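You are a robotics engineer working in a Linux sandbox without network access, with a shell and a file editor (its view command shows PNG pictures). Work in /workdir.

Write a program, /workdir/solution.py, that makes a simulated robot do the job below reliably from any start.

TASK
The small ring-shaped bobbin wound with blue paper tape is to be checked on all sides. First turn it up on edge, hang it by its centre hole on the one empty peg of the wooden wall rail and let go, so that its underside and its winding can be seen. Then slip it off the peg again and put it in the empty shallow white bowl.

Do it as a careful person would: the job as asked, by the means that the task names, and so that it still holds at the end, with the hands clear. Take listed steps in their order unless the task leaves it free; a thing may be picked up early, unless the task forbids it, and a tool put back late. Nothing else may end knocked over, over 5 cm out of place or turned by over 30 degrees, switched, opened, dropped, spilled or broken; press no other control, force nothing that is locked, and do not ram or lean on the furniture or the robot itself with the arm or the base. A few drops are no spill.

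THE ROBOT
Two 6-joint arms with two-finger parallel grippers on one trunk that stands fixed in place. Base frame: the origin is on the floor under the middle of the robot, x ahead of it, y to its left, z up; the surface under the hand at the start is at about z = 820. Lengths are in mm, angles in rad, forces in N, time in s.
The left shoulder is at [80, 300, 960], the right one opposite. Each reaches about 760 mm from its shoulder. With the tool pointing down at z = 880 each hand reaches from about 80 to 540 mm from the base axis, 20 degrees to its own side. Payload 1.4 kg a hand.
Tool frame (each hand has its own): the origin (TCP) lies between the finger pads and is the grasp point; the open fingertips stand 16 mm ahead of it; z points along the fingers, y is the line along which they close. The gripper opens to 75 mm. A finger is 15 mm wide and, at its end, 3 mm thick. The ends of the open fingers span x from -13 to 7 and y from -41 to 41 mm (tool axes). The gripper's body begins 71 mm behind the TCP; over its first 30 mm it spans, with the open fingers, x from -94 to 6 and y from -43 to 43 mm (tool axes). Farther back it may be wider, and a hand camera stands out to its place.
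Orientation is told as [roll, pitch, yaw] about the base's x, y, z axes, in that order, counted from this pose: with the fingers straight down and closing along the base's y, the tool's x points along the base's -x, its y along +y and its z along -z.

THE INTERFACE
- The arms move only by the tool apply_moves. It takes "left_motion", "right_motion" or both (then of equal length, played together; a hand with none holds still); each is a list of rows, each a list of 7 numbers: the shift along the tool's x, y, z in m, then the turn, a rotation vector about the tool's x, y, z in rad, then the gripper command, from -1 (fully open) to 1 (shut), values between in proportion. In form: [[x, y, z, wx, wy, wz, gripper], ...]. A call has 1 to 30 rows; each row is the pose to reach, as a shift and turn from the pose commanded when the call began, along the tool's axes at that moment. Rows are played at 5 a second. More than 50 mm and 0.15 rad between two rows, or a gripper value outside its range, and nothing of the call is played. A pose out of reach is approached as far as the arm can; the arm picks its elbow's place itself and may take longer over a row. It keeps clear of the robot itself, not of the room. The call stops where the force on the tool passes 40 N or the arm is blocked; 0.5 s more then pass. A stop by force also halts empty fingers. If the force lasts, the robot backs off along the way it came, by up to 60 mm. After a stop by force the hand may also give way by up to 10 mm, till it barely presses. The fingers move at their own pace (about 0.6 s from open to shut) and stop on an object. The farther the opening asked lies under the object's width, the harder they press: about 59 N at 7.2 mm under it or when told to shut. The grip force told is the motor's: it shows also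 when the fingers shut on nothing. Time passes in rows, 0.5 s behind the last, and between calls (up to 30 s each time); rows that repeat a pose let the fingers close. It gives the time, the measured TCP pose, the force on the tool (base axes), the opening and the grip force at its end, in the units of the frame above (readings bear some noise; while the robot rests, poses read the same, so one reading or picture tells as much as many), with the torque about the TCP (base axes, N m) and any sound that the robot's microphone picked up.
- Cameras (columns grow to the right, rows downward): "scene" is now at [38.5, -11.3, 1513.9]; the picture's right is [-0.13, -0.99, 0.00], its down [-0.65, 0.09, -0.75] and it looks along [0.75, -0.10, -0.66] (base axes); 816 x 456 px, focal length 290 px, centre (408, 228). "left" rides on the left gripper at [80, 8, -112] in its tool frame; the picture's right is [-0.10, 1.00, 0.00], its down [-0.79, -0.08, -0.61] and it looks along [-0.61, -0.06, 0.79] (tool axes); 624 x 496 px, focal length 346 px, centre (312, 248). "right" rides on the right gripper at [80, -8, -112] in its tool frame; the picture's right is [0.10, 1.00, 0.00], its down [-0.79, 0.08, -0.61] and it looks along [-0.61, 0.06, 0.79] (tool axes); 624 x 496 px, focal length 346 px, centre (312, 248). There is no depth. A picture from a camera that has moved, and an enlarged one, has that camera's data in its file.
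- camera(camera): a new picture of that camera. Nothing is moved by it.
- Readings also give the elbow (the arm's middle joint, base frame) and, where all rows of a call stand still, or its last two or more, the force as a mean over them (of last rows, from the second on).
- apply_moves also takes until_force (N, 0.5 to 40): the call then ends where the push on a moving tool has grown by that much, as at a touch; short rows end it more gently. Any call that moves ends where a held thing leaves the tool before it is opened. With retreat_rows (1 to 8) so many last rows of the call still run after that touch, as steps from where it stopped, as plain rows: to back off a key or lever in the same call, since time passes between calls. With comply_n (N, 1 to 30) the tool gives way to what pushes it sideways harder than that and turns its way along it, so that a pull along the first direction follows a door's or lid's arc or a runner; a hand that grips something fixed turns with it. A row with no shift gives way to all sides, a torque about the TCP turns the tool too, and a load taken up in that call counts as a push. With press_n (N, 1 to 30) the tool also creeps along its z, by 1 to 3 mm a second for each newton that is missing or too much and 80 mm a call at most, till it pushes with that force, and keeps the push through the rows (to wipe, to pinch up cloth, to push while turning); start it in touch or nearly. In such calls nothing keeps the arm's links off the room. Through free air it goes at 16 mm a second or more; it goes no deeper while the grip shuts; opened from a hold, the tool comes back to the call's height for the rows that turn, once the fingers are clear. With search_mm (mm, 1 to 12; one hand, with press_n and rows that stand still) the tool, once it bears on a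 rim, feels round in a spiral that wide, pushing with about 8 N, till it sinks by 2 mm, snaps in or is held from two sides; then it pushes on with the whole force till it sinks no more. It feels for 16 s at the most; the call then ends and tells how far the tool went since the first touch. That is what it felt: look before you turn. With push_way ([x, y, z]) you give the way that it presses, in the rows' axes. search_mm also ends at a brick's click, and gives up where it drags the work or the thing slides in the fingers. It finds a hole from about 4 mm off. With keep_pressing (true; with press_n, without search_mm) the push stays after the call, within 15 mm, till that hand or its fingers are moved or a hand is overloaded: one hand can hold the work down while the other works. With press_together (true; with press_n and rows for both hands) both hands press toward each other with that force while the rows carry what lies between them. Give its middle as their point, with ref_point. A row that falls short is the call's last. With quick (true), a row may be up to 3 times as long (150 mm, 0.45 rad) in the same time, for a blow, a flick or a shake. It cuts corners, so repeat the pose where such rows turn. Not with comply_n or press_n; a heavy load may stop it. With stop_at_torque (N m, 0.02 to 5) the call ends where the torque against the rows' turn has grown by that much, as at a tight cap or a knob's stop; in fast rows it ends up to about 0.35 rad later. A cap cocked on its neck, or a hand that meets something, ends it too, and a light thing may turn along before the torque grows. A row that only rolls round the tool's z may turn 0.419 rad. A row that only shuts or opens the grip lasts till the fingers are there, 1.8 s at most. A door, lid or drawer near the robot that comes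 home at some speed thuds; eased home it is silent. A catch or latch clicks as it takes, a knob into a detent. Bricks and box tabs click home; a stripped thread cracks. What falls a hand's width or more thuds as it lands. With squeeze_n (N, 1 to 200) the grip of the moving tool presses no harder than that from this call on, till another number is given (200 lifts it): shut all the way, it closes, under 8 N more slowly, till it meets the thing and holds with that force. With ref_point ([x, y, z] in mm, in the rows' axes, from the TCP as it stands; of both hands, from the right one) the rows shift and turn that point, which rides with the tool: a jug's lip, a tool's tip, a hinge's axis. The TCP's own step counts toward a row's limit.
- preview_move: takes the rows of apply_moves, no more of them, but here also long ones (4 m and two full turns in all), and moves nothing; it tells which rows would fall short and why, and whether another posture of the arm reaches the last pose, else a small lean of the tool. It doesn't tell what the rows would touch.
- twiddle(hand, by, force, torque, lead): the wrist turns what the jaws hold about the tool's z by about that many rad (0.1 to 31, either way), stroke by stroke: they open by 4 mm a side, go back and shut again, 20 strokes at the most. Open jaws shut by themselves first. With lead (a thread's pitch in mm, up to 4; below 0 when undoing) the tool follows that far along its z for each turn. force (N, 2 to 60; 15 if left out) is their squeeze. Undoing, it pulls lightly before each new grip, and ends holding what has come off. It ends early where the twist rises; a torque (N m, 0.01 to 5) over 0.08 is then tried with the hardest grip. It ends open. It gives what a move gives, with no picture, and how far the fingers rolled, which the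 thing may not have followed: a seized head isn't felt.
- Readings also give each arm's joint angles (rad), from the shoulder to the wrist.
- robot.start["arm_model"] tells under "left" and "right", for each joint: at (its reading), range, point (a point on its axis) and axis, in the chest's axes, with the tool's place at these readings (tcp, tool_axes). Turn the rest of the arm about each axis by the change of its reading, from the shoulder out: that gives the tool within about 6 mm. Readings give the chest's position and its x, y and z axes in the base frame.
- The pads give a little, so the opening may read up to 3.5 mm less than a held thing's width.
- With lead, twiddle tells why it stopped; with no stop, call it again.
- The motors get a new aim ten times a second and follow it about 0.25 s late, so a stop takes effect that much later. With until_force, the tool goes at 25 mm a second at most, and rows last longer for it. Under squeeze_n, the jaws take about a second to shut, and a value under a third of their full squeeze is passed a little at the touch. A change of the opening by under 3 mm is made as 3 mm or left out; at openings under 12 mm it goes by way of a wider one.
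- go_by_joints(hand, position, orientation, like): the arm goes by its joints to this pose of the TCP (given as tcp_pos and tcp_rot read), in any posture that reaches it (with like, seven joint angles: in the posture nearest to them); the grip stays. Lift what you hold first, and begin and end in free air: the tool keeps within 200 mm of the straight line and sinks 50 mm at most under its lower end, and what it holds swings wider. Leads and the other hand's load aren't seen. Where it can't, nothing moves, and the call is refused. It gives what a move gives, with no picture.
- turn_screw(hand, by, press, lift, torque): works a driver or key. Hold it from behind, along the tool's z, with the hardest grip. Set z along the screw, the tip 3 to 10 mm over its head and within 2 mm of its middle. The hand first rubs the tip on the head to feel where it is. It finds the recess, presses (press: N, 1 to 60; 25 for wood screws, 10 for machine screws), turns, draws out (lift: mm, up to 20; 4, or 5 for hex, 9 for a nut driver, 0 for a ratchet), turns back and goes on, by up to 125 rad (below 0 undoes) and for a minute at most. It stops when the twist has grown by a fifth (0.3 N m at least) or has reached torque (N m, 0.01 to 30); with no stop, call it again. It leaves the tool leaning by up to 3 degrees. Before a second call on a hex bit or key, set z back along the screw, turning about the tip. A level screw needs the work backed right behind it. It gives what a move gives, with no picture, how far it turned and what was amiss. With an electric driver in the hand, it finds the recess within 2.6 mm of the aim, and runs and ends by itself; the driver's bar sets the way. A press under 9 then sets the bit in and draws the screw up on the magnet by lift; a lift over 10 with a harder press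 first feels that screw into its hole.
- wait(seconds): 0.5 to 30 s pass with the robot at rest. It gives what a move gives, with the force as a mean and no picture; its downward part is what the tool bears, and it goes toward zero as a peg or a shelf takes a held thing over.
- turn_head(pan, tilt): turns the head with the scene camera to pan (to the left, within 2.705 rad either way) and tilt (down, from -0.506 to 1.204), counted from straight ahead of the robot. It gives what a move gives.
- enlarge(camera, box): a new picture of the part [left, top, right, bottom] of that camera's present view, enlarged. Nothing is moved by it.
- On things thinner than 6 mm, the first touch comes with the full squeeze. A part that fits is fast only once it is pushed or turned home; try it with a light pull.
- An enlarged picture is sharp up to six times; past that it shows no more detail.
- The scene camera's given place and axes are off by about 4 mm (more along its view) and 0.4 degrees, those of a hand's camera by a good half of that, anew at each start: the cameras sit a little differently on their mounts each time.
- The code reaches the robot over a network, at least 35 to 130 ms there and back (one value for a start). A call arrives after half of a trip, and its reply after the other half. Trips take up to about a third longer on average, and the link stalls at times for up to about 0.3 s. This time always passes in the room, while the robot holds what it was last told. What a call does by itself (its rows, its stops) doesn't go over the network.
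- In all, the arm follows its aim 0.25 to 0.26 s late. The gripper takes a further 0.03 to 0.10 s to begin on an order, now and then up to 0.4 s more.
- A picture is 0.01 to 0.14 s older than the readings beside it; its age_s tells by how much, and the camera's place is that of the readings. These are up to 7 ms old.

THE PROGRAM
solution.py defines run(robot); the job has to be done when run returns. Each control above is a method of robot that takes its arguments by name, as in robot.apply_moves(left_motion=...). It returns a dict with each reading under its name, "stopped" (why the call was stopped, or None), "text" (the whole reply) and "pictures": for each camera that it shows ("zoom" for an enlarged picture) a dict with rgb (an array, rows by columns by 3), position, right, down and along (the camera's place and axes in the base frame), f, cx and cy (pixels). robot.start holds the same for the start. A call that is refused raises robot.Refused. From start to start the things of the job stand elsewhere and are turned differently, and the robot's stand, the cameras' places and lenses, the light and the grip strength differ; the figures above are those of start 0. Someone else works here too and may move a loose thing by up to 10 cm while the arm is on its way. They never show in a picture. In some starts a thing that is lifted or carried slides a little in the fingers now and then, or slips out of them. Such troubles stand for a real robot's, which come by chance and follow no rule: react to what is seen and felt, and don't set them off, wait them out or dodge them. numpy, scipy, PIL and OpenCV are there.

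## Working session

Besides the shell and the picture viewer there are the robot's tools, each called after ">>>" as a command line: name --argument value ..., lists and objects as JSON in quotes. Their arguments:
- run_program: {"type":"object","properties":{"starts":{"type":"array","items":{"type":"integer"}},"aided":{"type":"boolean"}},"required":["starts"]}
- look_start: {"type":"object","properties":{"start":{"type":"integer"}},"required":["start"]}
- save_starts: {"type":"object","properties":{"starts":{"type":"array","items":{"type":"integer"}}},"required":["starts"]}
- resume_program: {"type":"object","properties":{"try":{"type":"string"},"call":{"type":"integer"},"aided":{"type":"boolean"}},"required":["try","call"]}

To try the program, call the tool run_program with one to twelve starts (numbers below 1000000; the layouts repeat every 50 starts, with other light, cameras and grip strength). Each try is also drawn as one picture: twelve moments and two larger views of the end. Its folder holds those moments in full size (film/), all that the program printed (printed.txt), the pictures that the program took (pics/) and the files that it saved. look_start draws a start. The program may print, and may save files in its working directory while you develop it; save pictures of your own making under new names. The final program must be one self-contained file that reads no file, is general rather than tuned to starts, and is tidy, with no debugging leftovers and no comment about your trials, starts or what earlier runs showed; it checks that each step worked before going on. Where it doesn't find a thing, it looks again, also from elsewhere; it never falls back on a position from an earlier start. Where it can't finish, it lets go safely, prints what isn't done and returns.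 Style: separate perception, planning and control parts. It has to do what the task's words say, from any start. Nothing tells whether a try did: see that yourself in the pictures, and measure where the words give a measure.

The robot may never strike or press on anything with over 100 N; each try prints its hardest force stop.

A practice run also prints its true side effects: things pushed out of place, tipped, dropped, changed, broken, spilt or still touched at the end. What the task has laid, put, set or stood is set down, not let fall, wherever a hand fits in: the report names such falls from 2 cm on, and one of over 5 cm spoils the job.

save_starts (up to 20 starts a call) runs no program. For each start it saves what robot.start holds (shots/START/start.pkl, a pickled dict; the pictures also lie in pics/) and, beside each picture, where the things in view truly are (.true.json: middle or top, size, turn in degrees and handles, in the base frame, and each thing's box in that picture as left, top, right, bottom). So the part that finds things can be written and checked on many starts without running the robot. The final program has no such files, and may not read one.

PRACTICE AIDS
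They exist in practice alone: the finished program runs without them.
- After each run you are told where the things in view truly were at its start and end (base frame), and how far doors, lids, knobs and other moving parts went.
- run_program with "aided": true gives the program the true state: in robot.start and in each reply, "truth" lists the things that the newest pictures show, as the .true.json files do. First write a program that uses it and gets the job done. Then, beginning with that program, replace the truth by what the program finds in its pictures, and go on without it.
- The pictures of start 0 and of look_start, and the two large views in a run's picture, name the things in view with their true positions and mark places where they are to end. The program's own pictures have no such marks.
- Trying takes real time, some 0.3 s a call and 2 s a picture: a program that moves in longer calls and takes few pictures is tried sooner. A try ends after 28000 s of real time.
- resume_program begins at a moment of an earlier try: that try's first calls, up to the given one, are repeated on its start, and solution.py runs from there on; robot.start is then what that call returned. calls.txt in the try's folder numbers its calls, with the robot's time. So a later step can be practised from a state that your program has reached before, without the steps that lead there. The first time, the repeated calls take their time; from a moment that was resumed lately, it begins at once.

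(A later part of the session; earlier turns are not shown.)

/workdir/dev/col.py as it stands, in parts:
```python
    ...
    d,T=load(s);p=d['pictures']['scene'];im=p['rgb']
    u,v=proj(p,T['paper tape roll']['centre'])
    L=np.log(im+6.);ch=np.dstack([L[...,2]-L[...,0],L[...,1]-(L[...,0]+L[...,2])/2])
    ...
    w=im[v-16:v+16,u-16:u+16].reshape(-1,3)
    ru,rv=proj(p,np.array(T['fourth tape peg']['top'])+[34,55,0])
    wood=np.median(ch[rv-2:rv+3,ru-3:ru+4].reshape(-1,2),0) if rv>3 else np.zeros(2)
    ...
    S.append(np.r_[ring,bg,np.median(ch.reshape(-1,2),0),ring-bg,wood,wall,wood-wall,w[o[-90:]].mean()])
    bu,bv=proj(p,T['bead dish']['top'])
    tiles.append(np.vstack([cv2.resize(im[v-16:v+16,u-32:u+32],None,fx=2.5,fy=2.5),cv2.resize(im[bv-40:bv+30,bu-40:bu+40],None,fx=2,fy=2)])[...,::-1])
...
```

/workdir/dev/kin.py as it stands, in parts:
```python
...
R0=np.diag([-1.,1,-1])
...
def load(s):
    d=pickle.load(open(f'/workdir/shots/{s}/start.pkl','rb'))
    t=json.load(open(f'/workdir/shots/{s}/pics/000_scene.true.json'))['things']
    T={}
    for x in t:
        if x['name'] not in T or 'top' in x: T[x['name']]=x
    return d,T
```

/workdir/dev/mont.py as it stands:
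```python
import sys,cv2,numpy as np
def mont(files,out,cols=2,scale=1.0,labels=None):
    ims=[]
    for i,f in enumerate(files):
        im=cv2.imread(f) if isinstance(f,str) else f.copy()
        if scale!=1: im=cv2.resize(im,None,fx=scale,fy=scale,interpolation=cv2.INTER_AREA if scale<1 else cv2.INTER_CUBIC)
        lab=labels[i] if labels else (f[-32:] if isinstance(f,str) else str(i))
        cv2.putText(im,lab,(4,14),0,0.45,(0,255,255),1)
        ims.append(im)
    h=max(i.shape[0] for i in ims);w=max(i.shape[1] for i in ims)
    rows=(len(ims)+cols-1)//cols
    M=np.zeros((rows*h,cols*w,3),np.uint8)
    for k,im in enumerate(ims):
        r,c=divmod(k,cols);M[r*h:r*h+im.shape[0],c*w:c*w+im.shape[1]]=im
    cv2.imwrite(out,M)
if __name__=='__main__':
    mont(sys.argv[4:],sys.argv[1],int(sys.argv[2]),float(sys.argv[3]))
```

View /workdir/view/a.png

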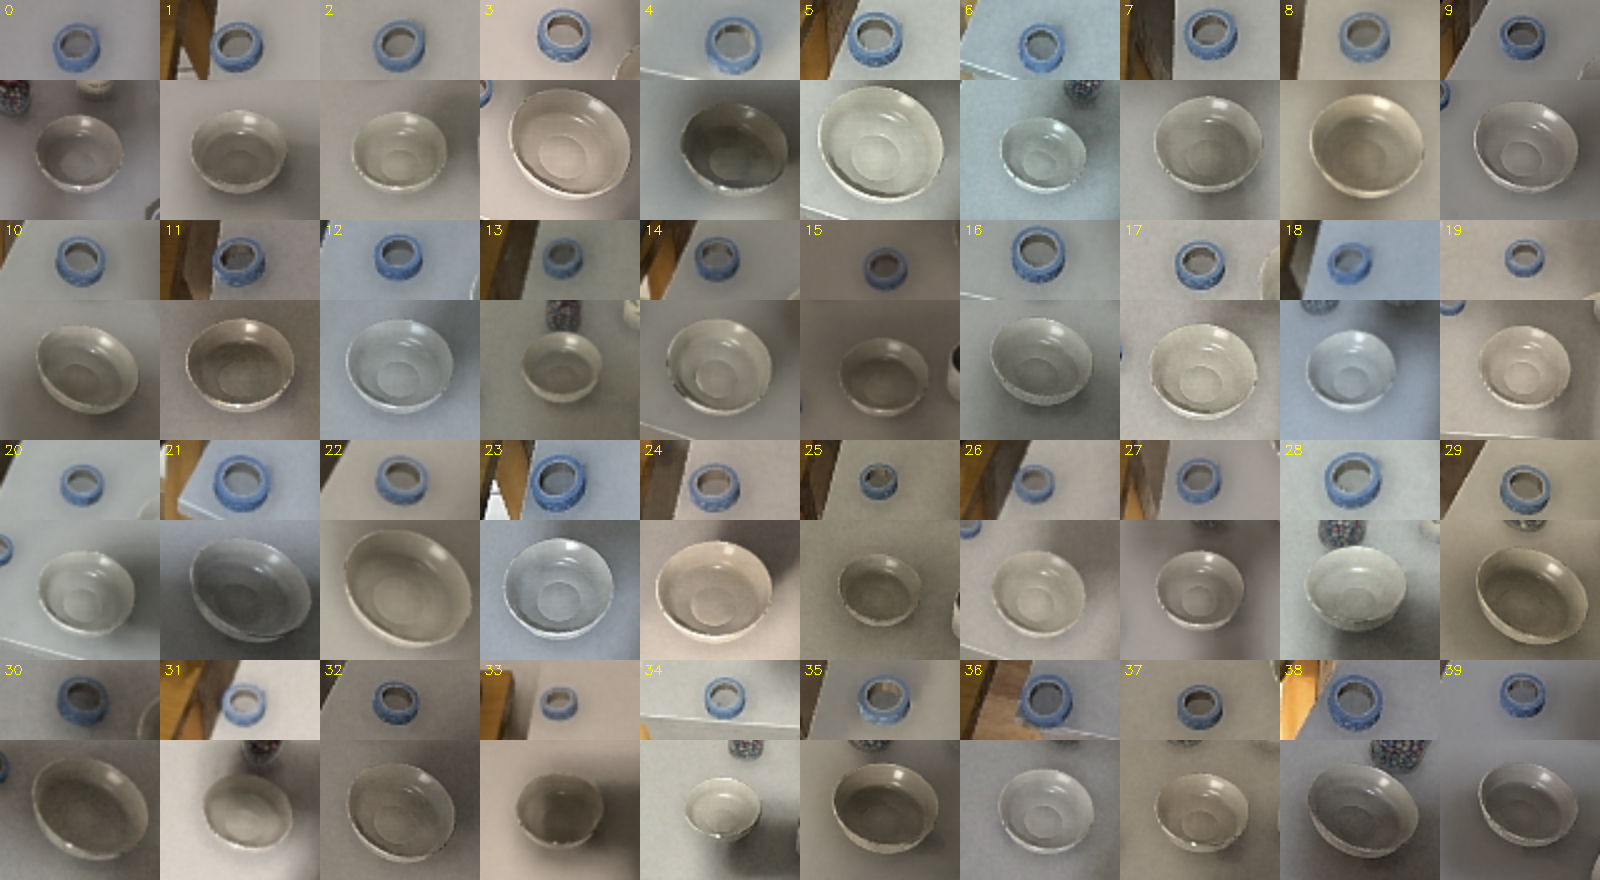

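```bash
cd /workdir/dev; cat > tips.py <<'E'
from kin import *
import cv2
from mont import mont
np.set_printoptions(precision=2,suppress=True,linewidth=200)
tiles=[];C=[]
for s in range(40):
    d,T=load(s);p=d['pictures']['left'];im=p['rgb'][...,::-1]
    R=Rot.from_euler('xyz',d['left_tcp_rot']).as_matrix()@R0;t=np.array(d['left_tcp_pos'])
    C.append(np.r_[R.T@(p['position']-t),R.T@p['along'],R.T@p['right'],p['f']])
    if s>=4: continue
    def proj(X):
        d=R@np.array(X,float)+t-p['position']; z=d@p['along']
        return np.array([p['cx']+p['f']*(d@p['right'])/z, p['cy']+p['f']*(d@p['down'])/z])
    for sg in (-1,1):
        c=proj([0,sg*41,0]).astype(int);k=4
        a=cv2.resize(im[c[1]-55:c[1]+55,c[0]-50:c[0]+50],None,fx=k,fy=k,interpolation=cv2.INTER_CUBIC)
        a=(255*(a/255.)**0.7).astype(np.uint8)
        for X,col in (([7,37.5,16],(0,0,255)),([7,41,16],(0,255,255)),([-8,37.5,16],(0,255,0)),([7,37.5,-10],(0,0,255)),([-30,37.5,-10],(0,255,0))):
            q=(proj(np.array(X)*[1,sg,1])-c+[50,55])*k
            cv2.circle(a,tuple(q.astype(int)),3,col,-1)
        tiles.append(a)
C=np.array(C);print(C.mean(0));print(C.std(0));print(C.min(0),C.max(0))
mont(tiles,'../view/a.png',4)
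E
python3 tips.py
```

```text
[  79.57    7.81 -111.3    -0.61   -0.06    0.79   -0.1     1.     -0.    346.5 ]
[0.62 0.53 0.19 0.   0.   0.   0.   0.   0.   0.  ]
[  78.38    6.62 -111.6    -0.61   -0.06    0.79   -0.1     1.     -0.    346.5 ] [  80.77    8.76 -110.82   -0.61   -0.06    0.79   -0.1     1.      0.    346.5 ]
```

View /workdir/view/a.png

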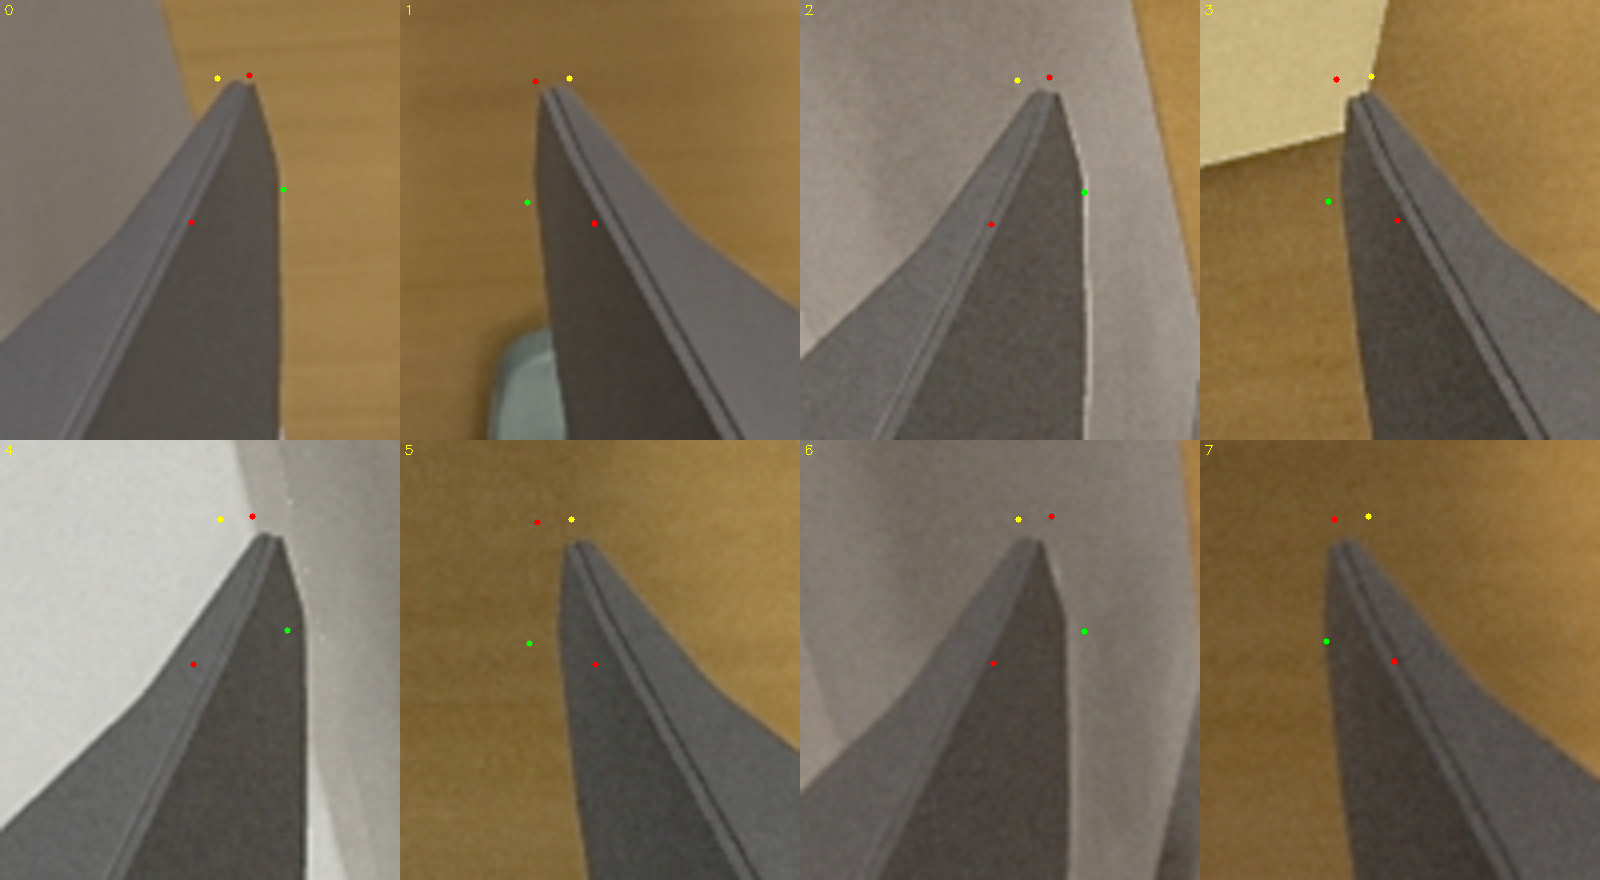

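```bash
cd /workdir/dev; cat > p1_geometry.py <<'E'
"""Hang the blue tape bobbin on the rail's empty peg, let go, then put it in the white bowl.

The left hand does the work. The head camera finds the things; the hand camera then measures
each of them against the fingers, because the arm's readings are some millimetres and degrees
off. Lengths are in mm and angles in rad, in the robot's base frame unless said otherwise.
"""
from dataclasses import dataclass
from functools import cached_property

import cv2
import numpy as np
from scipy.ndimage import map_coordinates
from scipy.spatial.transform import Rotation

# ======================================================================================
# Geometry
# ======================================================================================

X, Y, Z = np.eye(3)
DEG = np.pi / 180
TOOL_DOWN = np.diag([-1.0, 1.0, -1.0])

TOP_HEIGHT = 820.0

BOBBIN_RADIUS = 22.5
BOBBIN_HALF_WIDTH = 7.5
CORE_RADIUS = 17.2
HOLE_RADIUS = 15.5

BOARD_HALF_LENGTH = 220.0
BOARD_HALF_HEIGHT = 25.0
BOARD_THICKNESS = 15.0
PEG_PLACES = (-165.0, -55.0, 55.0, 165.0)
PEG_RADIUS = 4.0
PEG_BEND = np.array([-66.0, 0.0, 0.0])
PEG_TIP = np.array([-80.0, 0.0, 8.0])

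BOWL_RADIUS = 59.5
BOWL_RIM_WIDTH = 3.0
BOWL_HEIGHT = 42.0
BOWL_DEPTH = 35.0

FULL_OPENING = 75.0
# A finger's outline as the hand camera sees it, in tool axes; y counts outward from its pad.
FINGER_EDGE = np.array([[-30.0, 0.0, -8.0], [-8.0, 0.0, 15.5], [6.0, 0.0, 15.5],
                        [6.0, 2.2, 15.5], [6.0, 7.0, -8.0]])
FINGER_BASE = np.array([[7.0, 0.0, -56.0], [7.0, 25.0, -56.0], [-94.0, 0.0, -56.0],
                        [-94.0, 25.0, -56.0]])


def unit(vector):
    return vector / np.maximum(np.linalg.norm(vector, axis=-1, keepdims=True), 1e-9)


def turn(vector):
    """Rotation matrix of a rotation vector."""
    return Rotation.from_rotvec(vector).as_matrix()


def turn_vector(matrix):
    return Rotation.from_matrix(matrix).as_rotvec()


def turn_between(a, b):
    """The smallest rotation that takes direction a to direction b."""
    axis = np.cross(a, b)
    return turn(unit(axis) * np.arctan2(np.linalg.norm(axis), a @ b))


@dataclass(frozen=True)
class Pose:
    """A place p and an orientation R, whose columns are the body's axes."""
    p: np.ndarray
    R: np.ndarray

    def __matmul__(self, other):
        return Pose(self.apply(other.p), self.R @ other.R)

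    def apply(self, points):
        return np.asarray(points) @ self.R.T + self.p

    def inverse(self):
        return Pose(-self.R.T @ self.p, self.R.T)

    def shifted(self, shift):
        return Pose(self.p + shift, self.R)

    def turned(self, rotation, pivot):
        return Pose(pivot + rotation @ (self.p - pivot), rotation @ self.R)

    def towards(self, other, share):
        rotation = turn(share * turn_vector(other.R @ self.R.T))
        return Pose(self.p + share * (other.p - self.p), rotation @ self.R)

    def gap(self, other):
        """Distance and angle to another pose."""
        return np.linalg.norm(other.p - self.p), np.linalg.norm(turn_vector(other.R @ self.R.T))


def upright(place, yaw=0.0):
    return Pose(np.array(place, float), turn(yaw * Z))


E
cat > p2_fitting.py <<'E'
# ======================================================================================
# Perception: pictures, and fitting a known outline to the edges in them
# ======================================================================================

BLUE, WOOD, DARK, ANY = range(4)  # what sets the inside of an outline off from its outside


class View:
    """A picture with its camera."""

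    def __init__(self, picture):
        self.rgb = np.asarray(picture["rgb"], np.float32)[..., :3]
        axes = np.array([picture["right"], picture["down"], picture["along"]], float).T
        self.camera = Pose(np.array(picture["position"], float), turn(turn_vector(axes)))
        self.f = float(picture["f"])
        self.centre = np.array([picture["cx"], picture["cy"]], float) - 0.5
        self.size = np.array(self.rgb.shape[1::-1])

    def project(self, points):
        local = (np.asarray(points) - self.camera.p) @ self.camera.R
        return self.centre + self.f * local[..., :2] / np.maximum(local[..., 2:], 1.0)

    def ray(self, pixels):
        plane = (np.asarray(pixels, float) - self.centre) / self.f
        return unit(np.concatenate([plane, np.ones_like(plane[..., :1])], -1) @ self.camera.R.T)

    def at_height(self, pixels, height):
        ray = self.ray(pixels)
        return self.camera.p + ray * (height - self.camera.p[2]) / np.minimum(ray[..., 2:], -1e-3)

    def shows(self, pixels, margin=2):
        return np.all((pixels >= margin) & (pixels <= self.size - 1 - margin), axis=-1)

    def lookup(self, image, pixels):
        """Values of an image of this view's size at the nearest pixels."""
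        index = np.clip(np.rint(pixels).astype(int), 0, self.size - 1)
        return image[index[..., 1], index[..., 0]]

    def hull(self, points, grow=0):
        """Mask of the convex hull of some points in space."""
        mask = np.zeros(self.rgb.shape[:2], np.uint8)
        corners = cv2.convexHull(np.clip(self.project(points), -4000, 4000).astype(np.float32))
        cv2.fillConvexPoly(mask, np.rint(corners * 8).astype(np.int32), 1, shift=3)
        if grow:
            mask = cv2.dilate(mask, np.ones((2 * grow + 1,) * 2, np.uint8))
        return mask.astype(bool)

    @cached_property
    def smooth(self):
        return cv2.GaussianBlur(self.rgb, (0, 0), 0.8) + 8.0

    @cached_property
    def balanced(self):
        """The picture with the colour cast of its bright, pale parts taken out."""
        pixels = self.smooth[::4, ::4].reshape(-1, 3)
        spread = np.ptp(np.log(pixels), axis=1)
        level = pixels.mean(axis=1)
        pale = (spread <= max(0.3, np.percentile(spread, 20))) & (level >= np.percentile(level, 30))
        sample = pixels[pale] if pale.sum() > 50 else pixels
        return self.smooth / np.median(sample / sample[:, 1:2], axis=0)

    @cached_property
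    def coolness(self):
        """Log ratio of blue to red: zero on white and grey, below it on wood."""
        return np.log(self.balanced[..., 2] / self.balanced[..., 0])

    @cached_property
    def greenness(self):
        red, green, blue = np.moveaxis(np.log(self.balanced), -1, 0)
        return green - (red + blue) / 2

    @cached_property
    def cues(self):
        """For each cue, images whose slope across an edge is about 1 where the edge is plain."""
        level = self.balanced.mean(axis=2)
        nearby = cv2.GaussianBlur(level, (0, 0), 12)
        excess = self.balanced[..., 2] - self.balanced[..., 0]
        return {BLUE: [np.maximum(excess, 0) / nearby / 0.03],
                WOOD: [np.minimum(self.coolness, 0) / -0.05],
                DARK: [-level / nearby / 0.05],
                ANY: [np.log(level) / 0.022, self.coolness / 0.022]}

    def edge_strength(self, cue, pixels, normals, steps):
        """How plain an edge of this cue is at each step (a pixel apart) along each normal."""
        steps = np.r_[steps[0] - 1, steps, steps[-1] + 1]
        along = normals[:, ::-1] * [1, -1]
        grid = (pixels[:, None, None] + steps[None, :, None, None] * normals[:, None, None]
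                + np.array([-1.5, 0, 1.5])[None, None, :, None] * along[:, None, None])
        slopes = []
        for image in self.cues[cue]:
            profile = map_coordinates(image, [grid[..., 1], grid[..., 0]], order=1, mode="nearest")
            profile = profile.mean(axis=2)
            slopes.append((profile[:, :-2] - profile[:, 2:]) / 2)
        return np.linalg.norm(slopes, axis=0) if cue == ANY else np.maximum(slopes[0], 0)

    def edge_maps(self, cue, slack, bins):
        """For each direction of the normal, how plain an edge lies within slack of each pixel."""
        slopes = [np.gradient(image) for image in self.cues[cue]]
        maps = []
        for angle in np.arange(bins) * 2 * np.pi / bins:
            across = np.array([-np.cos(angle) * du - np.sin(angle) * dv for dv, du in slopes])
            along = np.array([np.sin(angle) * du - np.cos(angle) * dv for dv, du in slopes])
            strength = np.linalg.norm(across, axis=0) if cue == ANY else across[0]
            strength = np.clip(strength - 1.5 * np.linalg.norm(along, axis=0), 0, 1)
            strength = cv2.dilate(strength.astype(np.float32), np.ones((2 * slack - 1,) * 2))
            maps.append(cv2.GaussianBlur(strength, (0, 0), 0.6 * slack))
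        return np.array(maps)


@dataclass(frozen=True)
class Outline:
    """Points on a thing's visible edges, each with its tangent, an outward direction and a cue."""
    points: np.ndarray
    tangents: np.ndarray
    outward: np.ndarray
    cue: np.ndarray

    @staticmethod
    def join(parts):
        return Outline(*(np.concatenate([getattr(part, name) for part in parts])
                         for name in ("points", "tangents", "outward", "cue")))

    def only(self, keep):
        return Outline(self.points[keep], self.tangents[keep], self.outward[keep], self.cue[keep])


def straight_edge(start, end, outward, cue, count):
    start, end = np.asarray(start, float), np.asarray(end, float)
    share = (np.arange(count)[:, None] + 0.5) / count
    return Outline(start + share * (end - start), np.tile(unit(end - start), (count, 1)),
                   np.tile(outward, (count, 1)), np.full(count, cue))


def round_edge(radius, height, cue, count, facing=1.0):
    angle = np.arange(count) * 2 * np.pi / count
    radial = np.c_[np.cos(angle), np.sin(angle), np.zeros(count)]
    return Outline(radius * radial + height * Z, np.cross(Z, radial), facing * radial,
                   np.full(count, cue))


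def rod_edges(start, end, radius, eye, cue, count):
    """The two lines along which the eye's rays graze a cylinder."""
    axis = unit(end - start)
    offset = eye - start - ((eye - start) @ axis) * axis
    lean = min(radius / max(np.linalg.norm(offset), 1e-6), 1.0)
    normals = [lean * unit(offset) + side * np.sqrt(1 - lean ** 2) * np.cross(axis, unit(offset))
               for side in (-1, 1)]
    return [straight_edge(start + radius * n, end + radius * n, n, cue, count) for n in normals]


def trace(view, shape, pose, hidden=None, clip=True):
    """The shape's outline in a view: points in space, their pixels, outward normals and cues."""
    outline = shape(pose.inverse().apply(view.camera.p))
    points = pose.apply(outline.points)
    pixels = view.project(points)
    tangents = view.project(points + 0.1 * outline.tangents @ pose.R.T) - pixels
    outward = view.project(points + 0.1 * outline.outward @ pose.R.T) - pixels
    normals = unit(tangents[:, ::-1] * [1, -1])
    normals *= np.where(np.sum(normals * outward, axis=1, keepdims=True) < 0, -1, 1)
    keep = view.shows(pixels) if clip else np.ones(len(pixels), bool)
    if hidden is not None:
        keep &= ~view.lookup(hidden, pixels)
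    return points[keep], pixels[keep], normals[keep], outline.cue[keep]


def nearest_edges(view, pixels, normals, cues, reach):
    """Offset along its normal to the best edge within reach of each pixel, and its strength."""
    steps = np.arange(-reach - 1, reach + 2.0)
    offsets, strengths = np.zeros(len(pixels)), np.zeros(len(pixels))
    for cue in np.unique(cues):
        mine = cues == cue
        strength = view.edge_strength(cue, pixels[mine], normals[mine], steps)
        before, here, after = strength[:, :-2], strength[:, 1:-1], strength[:, 2:]
        merit = np.sqrt(here) * np.exp(-0.5 * (steps[1:-1] / (reach + 1)) ** 2)
        merit *= (here >= before) & (here >= after)
        best = np.arange(len(merit)), merit.argmax(axis=1)
        bend = np.maximum(2 * here[best] - before[best] - after[best], 1e-6)
        peak = np.clip(0.5 * (after[best] - before[best]) / bend, -0.5, 0.5)
        offsets[mine] = steps[1:-1][best[1]] + peak
        strengths[mine] = np.minimum(here[best], 1.0) * (merit[best] > 0)
    return offsets, strengths


@dataclass(frozen=True)
class Belief:
    """An expected pose, and how far it may be off: shifts along, and turns about, the base's axes
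    through a pivot. A step is six such numbers."""
    pose: Pose
    shift: object
    tilt: object
    pivot: np.ndarray = None

    @property
    def spread(self):
        return np.r_[np.broadcast_to(self.shift, 3), np.broadcast_to(self.tilt, 3)].astype(float)

    @property
    def centre(self):
        return self.pose.p if self.pivot is None else self.pivot

    def after(self, step):
        return self.pose.turned(turn(step[3:]), self.centre).shifted(step[:3])


@dataclass(frozen=True)
class Fit:
    """A fitted pose, the share of its outline that lies on edges, and how many points were seen."""
    pose: Pose
    support: float
    count: int


def refine(view, shape, belief, step=None, hidden=None, reaches=(7, 5, 3, 2, 2)):
    """Draw the shape's outline onto the nearest edges, by robust least squares."""
    step = np.zeros(6) if step is None else np.array(step, float)
    stiffness = np.diag(belief.spread ** -2.0)
    for reach in reaches:
        points, pixels, normals, cues = trace(view, shape, belief.after(step), hidden)
        if len(points) < 12:
            return Fit(belief.after(step), 0.0, len(points))
        offsets, strengths = nearest_edges(view, pixels, normals, cues, reach)
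        pull = np.stack([np.sum((view.project(points + 0.01 * axis) - pixels) * normals, 1) / 0.01
                         for axis in (X, Y, Z)], axis=1)
        jacobian = np.c_[pull, np.cross(points - belief.centre - step[:3], pull)]
        change = np.zeros(6)
        for scale in (reach, 0.5 * reach, 0.35 * reach):
            weights = strengths / (1 + ((offsets - jacobian @ change) / scale) ** 2) ** 2
            weighted = jacobian.T * weights * min(1.0, 120 / len(points))
            change = np.linalg.solve(weighted @ jacobian + stiffness,
                                     weighted @ offsets - stiffness @ step)
        step += change
    pose = belief.after(step)
    _, pixels, normals, cues = trace(view, shape, pose, hidden)
    if len(pixels) < 12:
        return Fit(pose, 0.0, len(pixels))
    offsets, strengths = nearest_edges(view, pixels, normals, cues, 2)
    return Fit(pose, float(np.mean(strengths * np.exp(-0.5 * (offsets / 1.5) ** 2))), len(pixels))


def search(view, shape, belief, hidden=None, steps=None, slack=4, finalists=8, bins=16):
    """Try many steps from the belief on the view's edges, and refine the most promising ones."""
    random = np.random.default_rng(0)
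    if steps is None:
        steps = 1.2 * belief.spread * random.standard_normal((5000, 6))
    points, _, normals, cues = trace(view, shape, belief.pose, clip=False)
    kinds, layer = np.unique(cues, return_inverse=True)
    maps = np.concatenate([view.edge_maps(cue, slack, bins) for cue in kinds])
    direction = np.rint(np.arctan2(normals[:, 1], normals[:, 0]) * bins / (2 * np.pi)).astype(int)
    layer = layer * bins + direction % bins

    def merit(trials):
        moved = (points - belief.centre) @ turn(trials[:, 3:]).transpose(0, 2, 1)
        pixels = view.project(moved + belief.centre + trials[:, None, :3])
        seen = view.shows(pixels)
        if hidden is not None:
            seen &= ~view.lookup(hidden, pixels)
        index = np.clip(np.rint(pixels).astype(int), 0, view.size - 1)
        return np.sum((maps[layer, index[..., 1], index[..., 0]] - 0.2) * seen, axis=1)

    for keep, jitter in ((120, 0.15), (60, 0.06), (finalists, 0.0)):
        merits = np.concatenate([merit(part) for part in np.array_split(steps, 10)])
        steps = steps[np.argsort(-merits)[:keep]]
        if jitter:
            noise = jitter * belief.spread * random.standard_normal((25, keep, 6))
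            steps = np.vstack([steps, (steps + noise).reshape(-1, 6)])
    fits = [refine(view, shape, belief, step, hidden) for step in steps]
    return max(fits, key=lambda fit: (fit.support - 0.2) * fit.count)


E
cat > p3_shapes.py <<'E'
# ======================================================================================
# Perception: the shapes of the things, each as seen from an eye in its own frame
# ======================================================================================

def bobbin_shape(eye):
    """Outline of the blue winding. The origin is the bobbin's middle and z its axis."""
    parts = []
    for side in (-1, 1):
        rim = round_edge(BOBBIN_RADIUS, side * BOBBIN_HALF_WIDTH, BLUE, 64)
        face_seen = side * eye[2] > BOBBIN_HALF_WIDTH
        wall_seen = rim.outward @ eye > BOBBIN_RADIUS
        outward = rim.outward if face_seen else np.tile(side * Z, (len(wall_seen), 1))
        parts.append(Outline(rim.points, rim.tangents, outward, rim.cue).only(wall_seen != face_seen))
        if side * eye[2] > 0.3 * np.linalg.norm(eye):
            parts.append(round_edge(CORE_RADIUS, side * BOBBIN_HALF_WIDTH, BLUE, 40, facing=-1.0))
    if np.linalg.norm(eye[:2]) > 0.3 * np.linalg.norm(eye):
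        half = BOBBIN_HALF_WIDTH * Z
        parts += rod_edges(-half, half, BOBBIN_RADIUS, eye, BLUE, 6)
    return Outline.join(parts)


def bobbin_solid(pose):
    rims = [round_edge(BOBBIN_RADIUS, side * BOBBIN_HALF_WIDTH, BLUE, 32).points for side in (-1, 1)]
    return pose.apply(np.vstack(rims))


def rail_shape(eye):
    """Outline of the board and its pegs. The origin is the middle of the board's front, x points
    into the wall and z up."""
    parts = []
    for side in (-1, 1):
        for across, half, along, reach, count in ((Z, BOARD_HALF_HEIGHT, Y, BOARD_HALF_LENGTH, 70),
                                                  (Y, BOARD_HALF_LENGTH, Z, BOARD_HALF_HEIGHT, 14)):
            flank_seen = side * eye @ across > half
            middle = side * half * across + (BOARD_THICKNESS if flank_seen else 1.0) * X
            parts.append(straight_edge(middle - (reach - 3) * along, middle + (reach - 3) * along,
                                       X if flank_seen else side * across, WOOD, count))
    onward = unit(PEG_TIP - PEG_BEND)
    for place in PEG_PLACES:
        base = place * Y
        parts += rod_edges(base, base + PEG_BEND, PEG_RADIUS, eye, ANY, 14)
        parts += rod_edges(base + PEG_BEND, base + PEG_TIP, PEG_RADIUS, eye, ANY, 7)
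        cap = round_edge(PEG_RADIUS, 0.0, ANY, 16)
        frame = Pose(base + PEG_TIP, turn_between(Z, onward))
        local_eye = frame.inverse().apply(eye)
        cap = cap.only((cap.outward @ local_eye < 0) | (local_eye[2] > 0))
        parts.append(Outline(frame.apply(cap.points), cap.tangents @ frame.R.T,
                             cap.outward @ frame.R.T, cap.cue))
    return Outline.join(parts)


def bowl_shape(eye):
    """Outline of the bowl's rim. The origin is the middle of the rim and z points up."""
    return Outline.join([round_edge(BOWL_RADIUS, 0.0, ANY, 110),
                         round_edge(BOWL_RADIUS - BOWL_RIM_WIDTH, 0.5, ANY, 50)])


def finger_points(points, side, opening):
    return (points + opening / 2 * Y) * [1, side, 1]


def fingers_shape(opening):
    """Outline of both fingertips at this opening, in the tool's frame."""
    parts = []
    for side in (-1, 1):
        corners = finger_points(FINGER_EDGE, side, opening)
        for start, end, outward, count in zip(corners, corners[1:], (-side * Y, -side * Y, Z, side * Y),
                                              (14, 8, 4, 16)):
            parts.append(straight_edge(start, end, outward, DARK, count))
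    return lambda eye: Outline.join(parts)


def hand_mask(view, tool, opening):
    """The part of the hand camera's view that the gripper fills."""
    solid = np.vstack([FINGER_EDGE, FINGER_BASE])
    body = [[x, y, z] for x in (-94, 7) for y in (-70, 70) for z in (-56, -100)]
    mask = view.hull(tool.apply(body), 3)
    for side in (-1, 1):
        mask |= view.hull(tool.apply(finger_points(solid, side, opening)), 2)
    return mask


E
cat > lib.py <<'E'
import glob,json,os,pickle,sys,types
import numpy as np, cv2
np.set_printoptions(precision=2,suppress=True,linewidth=200)
def source(): return ''.join(open(f).read() for f in sorted(glob.glob('/workdir/dev/p[0-9]_*.py')))
S=types.ModuleType('S'); sys.modules['S']=S; exec(compile(source(),'src','exec'),S.__dict__)
def pic(path):
    path=path.replace('.png','')
    p=json.load(open(path+'.json')); p['rgb']=cv2.imread(path+'.png')[...,::-1]; return S.View(p)
def start(s):
    d=pickle.load(open(f'/workdir/shots/{s}/start.pkl','rb'))
    T={}
    for x in json.load(open(f'/workdir/shots/{s}/pics/000_scene.true.json'))['things']:
        if x['name'] not in T or 'top' in x: T[x['name']]=x
    return d,dict(ring=np.array(T['paper tape roll']['centre']),peg=np.array(T['fourth tape peg']['top']),bowl=np.array(T['bead dish']['top']))
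def tool(r): return S.Pose(np.array(r['left_tcp_pos']),S.Rotation.from_euler('xyz',r['left_tcp_rot']).as_matrix()@S.TOOL_DOWN)
def draw(view,items,k=1,hidden=None,crop=None):
    im=cv2.resize(view.rgb[...,::-1].astype(np.uint8),None,fx=k,fy=k,interpolation=cv2.INTER_CUBIC)
    if hidden is not None:
        m=cv2.resize(hidden.astype(np.uint8),None,fx=k,fy=k,interpolation=cv2.INTER_NEAREST); cv2.drawContours(im,cv2.findContours(m,cv2.RETR_LIST,cv2.CHAIN_APPROX_NONE)[0],-1,(255,128,0),1)
    allp=[]
    for shape,pose in items:
        _,px,n,c=S.trace(view,shape,pose,hidden)
        if not len(px): continue
        off,st=S.nearest_edges(view,px,n,c,2); allp.append(px)
        for p,o,s in zip(px,off,st):
            cv2.circle(im,tuple(np.rint(((p+.5)*k-.5)*8).astype(int)),8,(0,255,0) if s>.5 and abs(o)<1.5 else (0,0,255),-1,shift=3)
    if crop and allp:
        px=np.vstack(allp); lo=np.maximum(px.min(0)-crop,0)*k; hi=(px.max(0)+crop)*k
        im=np.ascontiguousarray(im[int(lo[1]):int(hi[1]),int(lo[0]):int(hi[0])])
    return im
from mont import mont
E
cat > t_finger.py <<'E'
from lib import *
from scipy.optimize import least_squares
V=[]
for s in range(40):
    d,T=start(s);V.append((S.View(d['pictures']['left']),tool(d)))
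def edge(m): return np.array([[m[0],0,-8],[m[1],0,m[2]],[6,0,m[2]],[6,m[3],m[2]],[6,m[4],-8]])
m=np.array([-30,-8,15.5,2.2,7.])
for it in range(3):
    S.FINGER_EDGE=edge(m);sh=S.fingers_shape(75)
    F=[S.search(v,sh,S.Belief(t,2.5,0.002),slack=2,finalists=2) if it==0 else S.refine(v,sh,S.Belief(F[i].pose,2.5,0.002),reaches=(3,2,2)) for i,(v,t) in enumerate(V)]
    D=np.array([(t.inverse()@f.pose).p for (v,t),f in zip(V,F)]);print(np.median(D,0),D.std(0),np.sort([f.support for f in F])[[0,1,2,20,39]])
    obs=[]
    for (v,t),f in zip(V,F):
        _,px,n,c=S.trace(v,sh,f.pose);o,st=S.nearest_edges(v,px,n,c,3);obs.append((px+o[:,None]*n,n,st))
    def res(x):
        S.FINGER_EDGE=edge(x[:5]);P=S.fingers_shape(75)(0).points;r=[]
        for i,((v,t),(q,n,st)) in enumerate(zip(V,obs)):
            r+=[((v.project(t.apply(P+x[5+3*i:8+3*i]))-q)*n).sum(1)*st,x[5+3*i:8+3*i]/2]
        return np.concatenate(r)
    x=least_squares(res,np.r_[m,D.ravel()],loss='soft_l1',f_scale=.5,max_nfev=6).x;m=x[:5];print(m,x[5:].reshape(-1,3).mean(0),x[5:].reshape(-1,3).std(0))
mont([draw(V[i][0],[(sh,F[i].pose)],2,crop=20) for i in range(6)],'../view/a.png',3)
E
time python3 t_finger.py
```

```text
[ 1.01 -0.08 -1.55] [1.88 1.42 1.76] [0.61 0.61 0.62 0.76 0.84]
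[-22.9   -5.95  14.94   2.59   6.77] [ 0.45 -0.1   0.18] [1.95 1.38 1.9 ]
[ 0.3  -0.17  0.47] [1.96 1.39 1.93] [0.7  0.73 0.74 0.86 0.99]
[-24.27  -5.39  15.27   2.67   6.95] [ 0.31 -0.11  0.03] [1.95 1.39 1.92]
[ 0.23 -0.17  0.08] [1.96 1.39 1.93] [0.7  0.73 0.75 0.88 0.99]
[-24.17  -5.37  15.29   2.71   6.97] [ 0.29 -0.11  0.04] [1.95 1.39 1.92]
real	0m12.466s
user	0m12.337s
sys	0m1.716s
```

View /workdir/view/a.png

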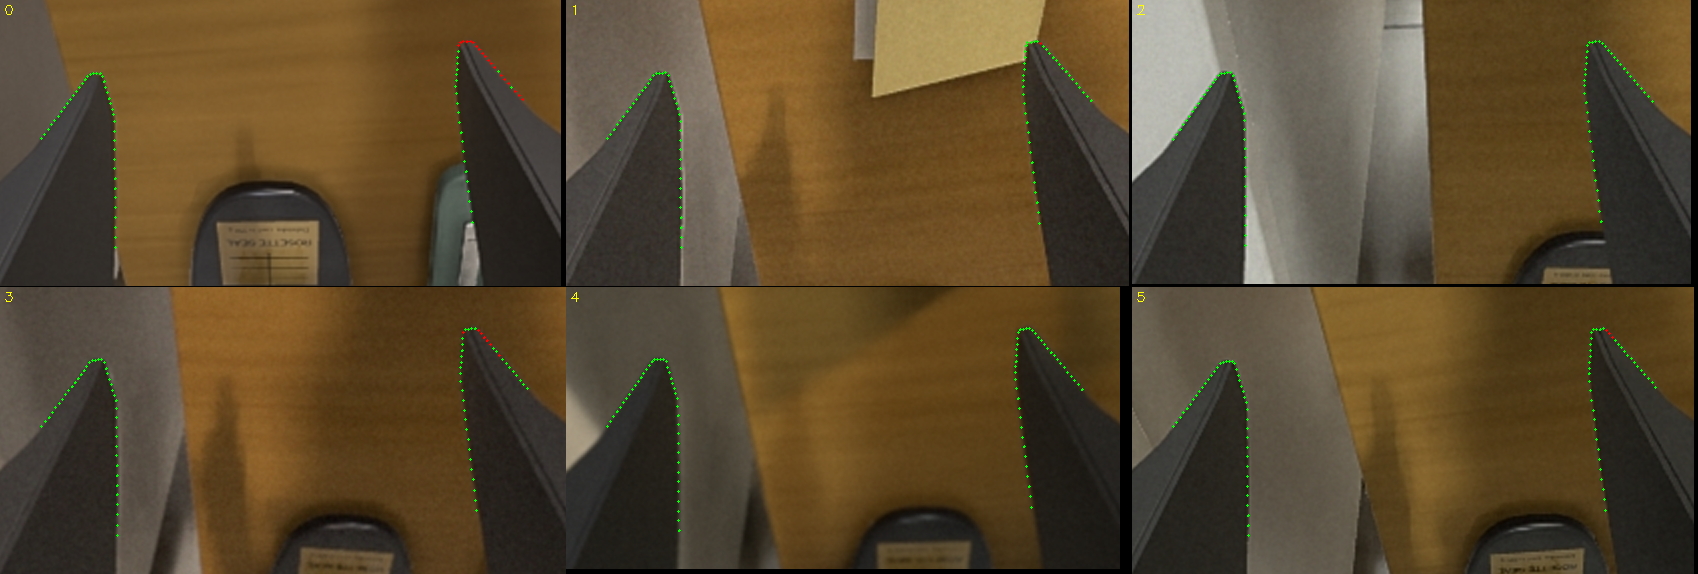

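```bash
cd /workdir/dev; python3 - <<'E'
s=open('p1_geometry.py').read()
s=s.replace('''[[-30.0, 0.0, -8.0], [-8.0, 0.0, 15.5], [6.0, 0.0, 15.5],
                        [6.0, 2.2, 15.5], [6.0, 7.0, -8.0]]''','''[[-24.2, 0.0, -8.0], [-5.4, 0.0, 15.3], [6.0, 0.0, 15.3],
                        [6.0, 2.7, 15.3], [6.0, 7.0, -8.0]]''')
open('p1_geometry.py','w').write(s)
E
cat > p4_finding.py <<'E'
# ======================================================================================
# Perception: finding the things in a picture
# ======================================================================================

def blobs(mask, least):
    """Pixel lists of the mask's connected parts."""
    count, labels, stats, _ = cv2.connectedComponentsWithStats(mask.astype(np.uint8))
    return [np.argwhere(labels == label)[:, ::-1].astype(np.float32)
            for label in range(1, count) if stats[label, cv2.CC_STAT_AREA] >= least]


def blue_spots(view):
    """Places of blue patches of about the bobbin's size, the most ring-like first."""
    spots = []
    for threshold in (0.3, 0.22, 0.4, 0.15):
        mask = (view.coolness > threshold) & (np.abs(view.greenness) < 0.15)
        for pixels in blobs(mask, 20):
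            middle, radius = cv2.minEnclosingCircle(pixels)
            place = view.at_height(middle, TOP_HEIGHT + BOBBIN_HALF_WIDTH)
            size = radius * (view.camera.inverse().apply(place)[2] / view.f) / BOBBIN_RADIUS
            if not 0.55 < size < 1.6 or np.linalg.norm(place[:2]) > 1100:
                continue
            ring = upright(place)
            merit = refine(view, bobbin_shape, Belief(ring, (8, 8, 1), 0.01), reaches=(3, 2)).support
            spots.append((merit - abs(np.log(size / 1.1)), place))
    distinct = []
    for _, place in sorted(spots, key=lambda spot: -spot[0]):
        if all(np.linalg.norm(place - other) > 30 for other in distinct):
            distinct.append(place)
    return distinct


def is_bobbin(view, fit, hidden=None):
    """Whether a fitted outline lies on edges, with blue inside it and none in its hole."""
    if fit.support < 0.55 or fit.count < 30:
        return False
    seen = np.ones(view.rgb.shape[:2], bool) if hidden is None else ~hidden
    eye = unit(fit.pose.inverse().apply(view.camera.p))
    mouth = round_edge(CORE_RADIUS, np.sign(eye[2]) * BOBBIN_HALF_WIDTH, BLUE, 32).points
    hole = view.hull(fit.pose.apply(mouth)) & seen
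    winding = view.hull(bobbin_solid(fit.pose)) & seen & ~hole
    if winding.sum() < 50:
        return False
    blue = np.median(view.coolness[winding])
    hollow = abs(eye[2]) < 0.3 or hole.sum() < 20 or np.median(view.coolness[hole]) < blue - 0.2
    return bool(blue > 0.18 and hollow)


def fit_loose_bobbin(view, place):
    """The bobbin near a place, whether it lies flat or stands on edge, or None."""
    lying = search(view, bobbin_shape, Belief(upright(place), 12, (0.04, 0.04, 0.001)), finalists=3)
    guesses = [lying.pose.R]
    if lying.support < 0.8:
        guesses += [turn(yaw * Z) @ turn(tilt * X) for tilt in (0.6, np.pi / 2, np.pi - 0.6)
                    for yaw in np.arange(4) * np.pi / 4]
    fits = []
    for guess in guesses:
        near = lying.pose.p if guess is guesses[0] else place
        rough = search(view, bobbin_shape, Belief(Pose(near, guess), 10, 0.2), finalists=2) \
            if guess is not guesses[0] else lying
        fits.append(refine(view, bobbin_shape, Belief(rough.pose, 60, 0.2), reaches=(6, 5, 4, 3, 2, 2)))
    fits = [fit for fit in fits if is_bobbin(view, fit)]
    return max(fits, key=lambda fit: fit.support).pose if fits else None


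def rail_guesses(view):
    """Rough poses of the rail, from long wooden patches that lie wholly in the picture."""
    guesses = []
    for pixels in blobs((view.coolness < -0.3) & (view.greenness > 0.02), 300):
        box = cv2.boxPoints(cv2.minAreaRect(pixels))
        if np.linalg.norm(box[0] - box[1]) > np.linalg.norm(box[1] - box[2]):
            box = np.roll(box, 1, axis=0)
        ends = np.array(sorted([box[:2].mean(axis=0), box[2:].mean(axis=0)], key=lambda end: end[0]))
        slim = np.linalg.norm(ends[1] - ends[0]) > 3.5 * np.linalg.norm(box[0] - box[1])
        if not slim or not view.shows(pixels).all():
            continue
        lengthwise = unit(ends[1] - ends[0])
        reach = (pixels - ends[0]) @ lengthwise / np.linalg.norm(ends[1] - ends[0])
        for end, near in zip(ends, (reach < 0.05, reach > 0.95)):
            off = pixels[near].mean(axis=0) - end
            end += off - (off @ lengthwise) * lengthwise
        rays = view.ray(ends)
        if rays[:, 2].max() > -0.05:
            continue
        left, right = rays / -rays[:, 2:]
        drop = (2 * BOARD_HALF_LENGTH + 10) / np.linalg.norm(left - right)
        along = left - right
        guesses.append(upright(view.camera.p + drop * (left + right) / 2,
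                               np.arctan2(-along[0], along[1])))
    return [guess for guess in guesses if guess.p[2] > TOP_HEIGHT]


def fit_rail_on_wall(view, guess, slack=2):
    """The level rail near a guess, or None."""
    fit = search(view, rail_shape, Belief(guess, 12, (0.004, 0.004, 0.05)), slack=slack, finalists=3)
    fit = refine(view, rail_shape, Belief(fit.pose, 30, (0.004, 0.004, 0.05)), reaches=(3, 2, 2))
    return fit.pose if fit.support > 0.45 else None


def empty_peg(view, rail):
    """The frame, at its foot, of the one peg with no coloured roll under it, or None."""
    board = [[x, y * BOARD_HALF_LENGTH, z * BOARD_HALF_HEIGHT]
             for x in (0, BOARD_THICKNESS) for y in (-1, 1) for z in (-1, 1)]
    wall = ~view.hull(rail.apply(board), 3)
    shares = []
    for place in PEG_PLACES:
        room = [[x, place + y, z] for x in (-55, -15) for y in (-18, 18) for z in (-34, 5)]
        region = view.hull(rail.apply(room)) & wall
        if region.sum() < 20:
            return None
        colour = np.hypot(view.coolness[region], 2 * view.greenness[region])
        shares.append(np.mean(colour > 0.35))
    first, second = np.argsort(shares)[:2]
    return rail @ upright(PEG_PLACES[first] * Y) if shares[first] < 0.5 * shares[second] else None


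def bowl_spots(view, count=4):
    """Places where a pale round rim of the bowl's size shows, the plainest first."""
    scale, half, bins = 2.0, 300, 16
    row, column = np.mgrid[-half:half, -half:half] * scale
    ground = np.dstack([500 - row, -column, np.full(row.shape, TOP_HEIGHT + BOWL_HEIGHT)])
    pixels = view.project(ground).astype(np.float32)
    above = View(dict(rgb=cv2.remap(view.rgb, pixels, None, cv2.INTER_CUBIC, borderMode=cv2.BORDER_REPLICATE)
                      .clip(0, 255), position=1000 * Z, right=-Y, down=-X, along=-Z, f=1, cx=0, cy=0))
    maps = above.edge_maps(ANY, 1, bins)
    votes = np.zeros(row.shape)
    for angle in np.arange(64) * 2 * np.pi / 64:
        shift = np.rint(np.array([np.sin(angle), np.cos(angle)]) * (BOWL_RADIUS - 1) / scale)
        votes += np.roll(maps[int(round(angle * bins / (2 * np.pi))) % bins], -shift.astype(int), (0, 1))
    level = above.balanced.mean(axis=2)
    pale = (np.abs(above.coolness) < 0.25) & (np.abs(above.greenness) < 0.08)
    pale &= (level > 0.3 * np.percentile(level, 90)) & view.shows(pixels)
    votes *= cv2.blur(pale.astype(np.float32), (41, 41)) > 0.75
    spots = []
    for _ in range(count):
        index = np.unravel_index(votes.argmax(), votes.shape)
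        if votes[index] <= 0:
            break
        spots.append(ground[index])
        votes[np.linalg.norm(ground - ground[index], axis=2) < 40] = 0
    return spots


def fit_bowl_on_top(view, place):
    """The level rim of the bowl near a place, or None."""
    fit = search(view, bowl_shape, Belief(upright(place), (6, 6, 3), 0.004), slack=2, finalists=3)
    return fit.pose if fit.support > 0.55 and fit.count > 120 else None


E
cat > t_find.py <<'E'
from lib import *
import time
for s in range(40):
    d,T=start(s);v=S.View(d['pictures']['scene']);t=time.time()
    b=S.blue_spots(v); ib=[i for i,p in enumerate(b) if np.linalg.norm(p-T['ring'])<20]
    w=S.bowl_spots(v); iw=[i for i,p in enumerate(w) if np.linalg.norm((p-T['bowl'])[:2])<20]
    g=S.rail_guesses(v); out=[]
    for G in g:
        f=S.fit_rail_on_wall(v,G)
        e=f and S.empty_peg(v,f)
        out.append((np.round(G.apply([-34,-165,4])-T['peg']),None if f is None else round(S.refine(v,S.rail_shape,S.Belief(f,.1,.001),reaches=(2,)).support,2),None if e is None else np.round(e.apply([-34,0,4])-T['peg'])))
    print(s,len(b),ib,np.round(b[ib[0]]-T['ring'])[:2] if ib else '','|',iw,np.round(w[iw[0]]-T['bowl'])[:2] if iw else '','|',*[' '.join(map(str,o)) for o in out],round(time.time()-t,1))
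E
python3 t_find.py
```

```text
0 9 [0] [-7.  3.] | [0] [-3.  2.] | [-25.   1.  15.] 0.86 [-1.  9. -4.] 1.1
1 5 [0] [-6.  2.] | [0] [-4.  3.] | [-57. -16.  26.] 0.81 [ 2.  8. -4.] 0.9
2 6 [0] [-6. -1.] | [0] [-5. -2.] | [-45. -20.  21.] 0.86 [ 3.  6. -6.] 0.9
3 8 [0] [ 7. -2.] | [0] [ 8. -2.] | [-13.  -6.  14.] 0.87 [12.  4. -2.] 0.9
4 6 [0] [  0. -10.] | [0] [  3. -12.] | [-14. -12.  11.] 0.83 [10. -3. -6.] 0.9
5 11 [0] [-0.  5.] | [0] [2. 4.] | [-21.   1.  13.] 0.88 [ 5. 10. -4.] 1.1
6 10 [0] [-8. -2.] | [0] [-6. -1.] | [-14.   3.   3.] 0.85 [  4.   8. -12.] 1.0
7 5 [0] [ 6. -9.] | [0] [ 7. -9.] | [-31. -25.  22.] 0.81 [13. -8. -5.] 1.1
8 5 [0] [ 4. -2.] | [0] [ 5. -4.] | [-29. -13.  25.] 0.84 [5. 0. 2.] 1.0
9 8 [0] [2. 1.] | [0] [3. 1.] | [-28. -12.  22.] 0.89 [ 7.  3. -0.] 1.1
10 10 [0] [-1.  2.] | [0] [ 1. -1.] | [-15.  -1.  15.] 0.82 None 1.0
11 5 [0] [1. 3.] | [0] [ 4. -2.] | [-36.  -8.  23.] 0.86 [ 2. 10.  0.] 1.0
12 9 [0] [3. 2.] | [0] [5. 2.] | [-35. -13.  21.] 0.84 [ 9.  9. -4.] 1.0
13 8 [0] [ 3. -0.] | [0] [ 7. -2.] | [-7. -1. 11.] 0.82 None 1.0
14 13 [0] [-0.  5.] | [0] [2. 5.] | [-27.  -4.  17.] 0.85 None 0.9
15 8 [0] [-12.  -4.] | [0] [-11.  -3.] | [-43. -19.  11.] 0.84 [  3.   2. -15.] 1.0
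16 9 [0] [5. 4.] | [0] [11.  4.] | [-24.  -2.  26.] 0.85 [6. 8. 7.] 1.0
17 11 [0] [-5. -1.] | [0] [-4. -2.] | [-47. -23.  26.] 0.86 [ 1.  4. -3.] 1.0
18 11 [0] [-5. 11.] | [0] [ 0. 10.] | [-29.   1.  17.] 0.83 [ 2. 19. -5.] 1.1
19 6 [0] [ 5. -3.] | [0] [ 7. -4.] | [-15.  -9.  13.] 0.87 [14.  3. -6.] 0.8
20 4 [0] [-6. -4.] | [0] [-2. -5.] | [-23.  -7.   5.] 0.82 None 0.9
21 7 [0] [-2. -1.] | [0] [-1. -1.] | [-10.   1.   8.] 0.81 None 0.9
22 8 [0] [0. 0.] | [0] [2. 0.] | [-12.  -4.   9.] 0.84 None 0.8
23 11 [0] [-1.  2.] | [0] [-1.  2.] | [-25.  -6.  12.] 0.86 [ 7.  7. -8.] 1.0
24 4 [0] [-8.  6.] | [0] [-5.  5.] | [-44. -10.  20.] 0.83 [-1.  9. -5.] 1.0
25 4 [0] [-3.  3.] | [0] [1. 2.] | [-13.   2.   4.] 0.86 None 1.0
26 7 [0] [-8.  6.] | [0] [-10.   5.] | [-17.  -1.   6.] 0.81 None 1.0
27 4 [0] [-0.  4.] | [0] [2. 1.] | [-25.  -4.  22.] 0.85 [1. 6. 4.] 1.0
28 6 [0] [-0.  5.] | [0] [0. 5.] | [-39. -11.  24.] 0.79 [3. 5. 0.] 1.0
29 12 [0] [-9. -6.] | [0] [-8. -6.] | [-2. -2. -6.] 0.87 [ 10.   1. -18.] 1.1
30 20 [0] [0. 1.] | [0] [ 4. -1.] | [-14.  -4.  12.] 0.84 None 1.1
31 3 [0] [-4. -4.] | [0] [-3. -5.] | [-20.  -8.  11.] 0.82 None 1.1
32 11 [0] [-6.  4.] | [0] [-5.  3.] | [-22.  -2.  11.] 0.86 None 1.0
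33 7 [0] [-4.  3.] | [0] [-4.  3.] | [-31.  -5.  15.] 0.82 [ 4.  8. -4.] 1.0
34 6 [0] [ 2. -3.] | [0] [ 2. -1.] | [-23. -11.  10.] 0.82 None 1.1
35 5 [0] [ 2. -1.] | [0] [ 3. -3.] | [-23. -11.  16.] 0.87 [ 7.  1. -4.] 1.1
36 5 [0] [ 2. -5.] | [0] [ 0. -5.] | [-27. -18.  19.] 0.86 [ 6. -2. -5.] 1.0
37 5 [0] [-7.  0.] | [0] [-8.  0.] | [-38. -14.  14.] 0.86 [  6.   6. -10.] 1.1
38 10 [0] [-4.  4.] | [0] [-4.  5.] | [-24.  -3.  14.] 0.86 [ 2.  5. -4.] 1.0
39 11 [0] [7. 2.] | [0] [10. -1.] | [-15.  -0.  18.] 0.88 None 1.2
```

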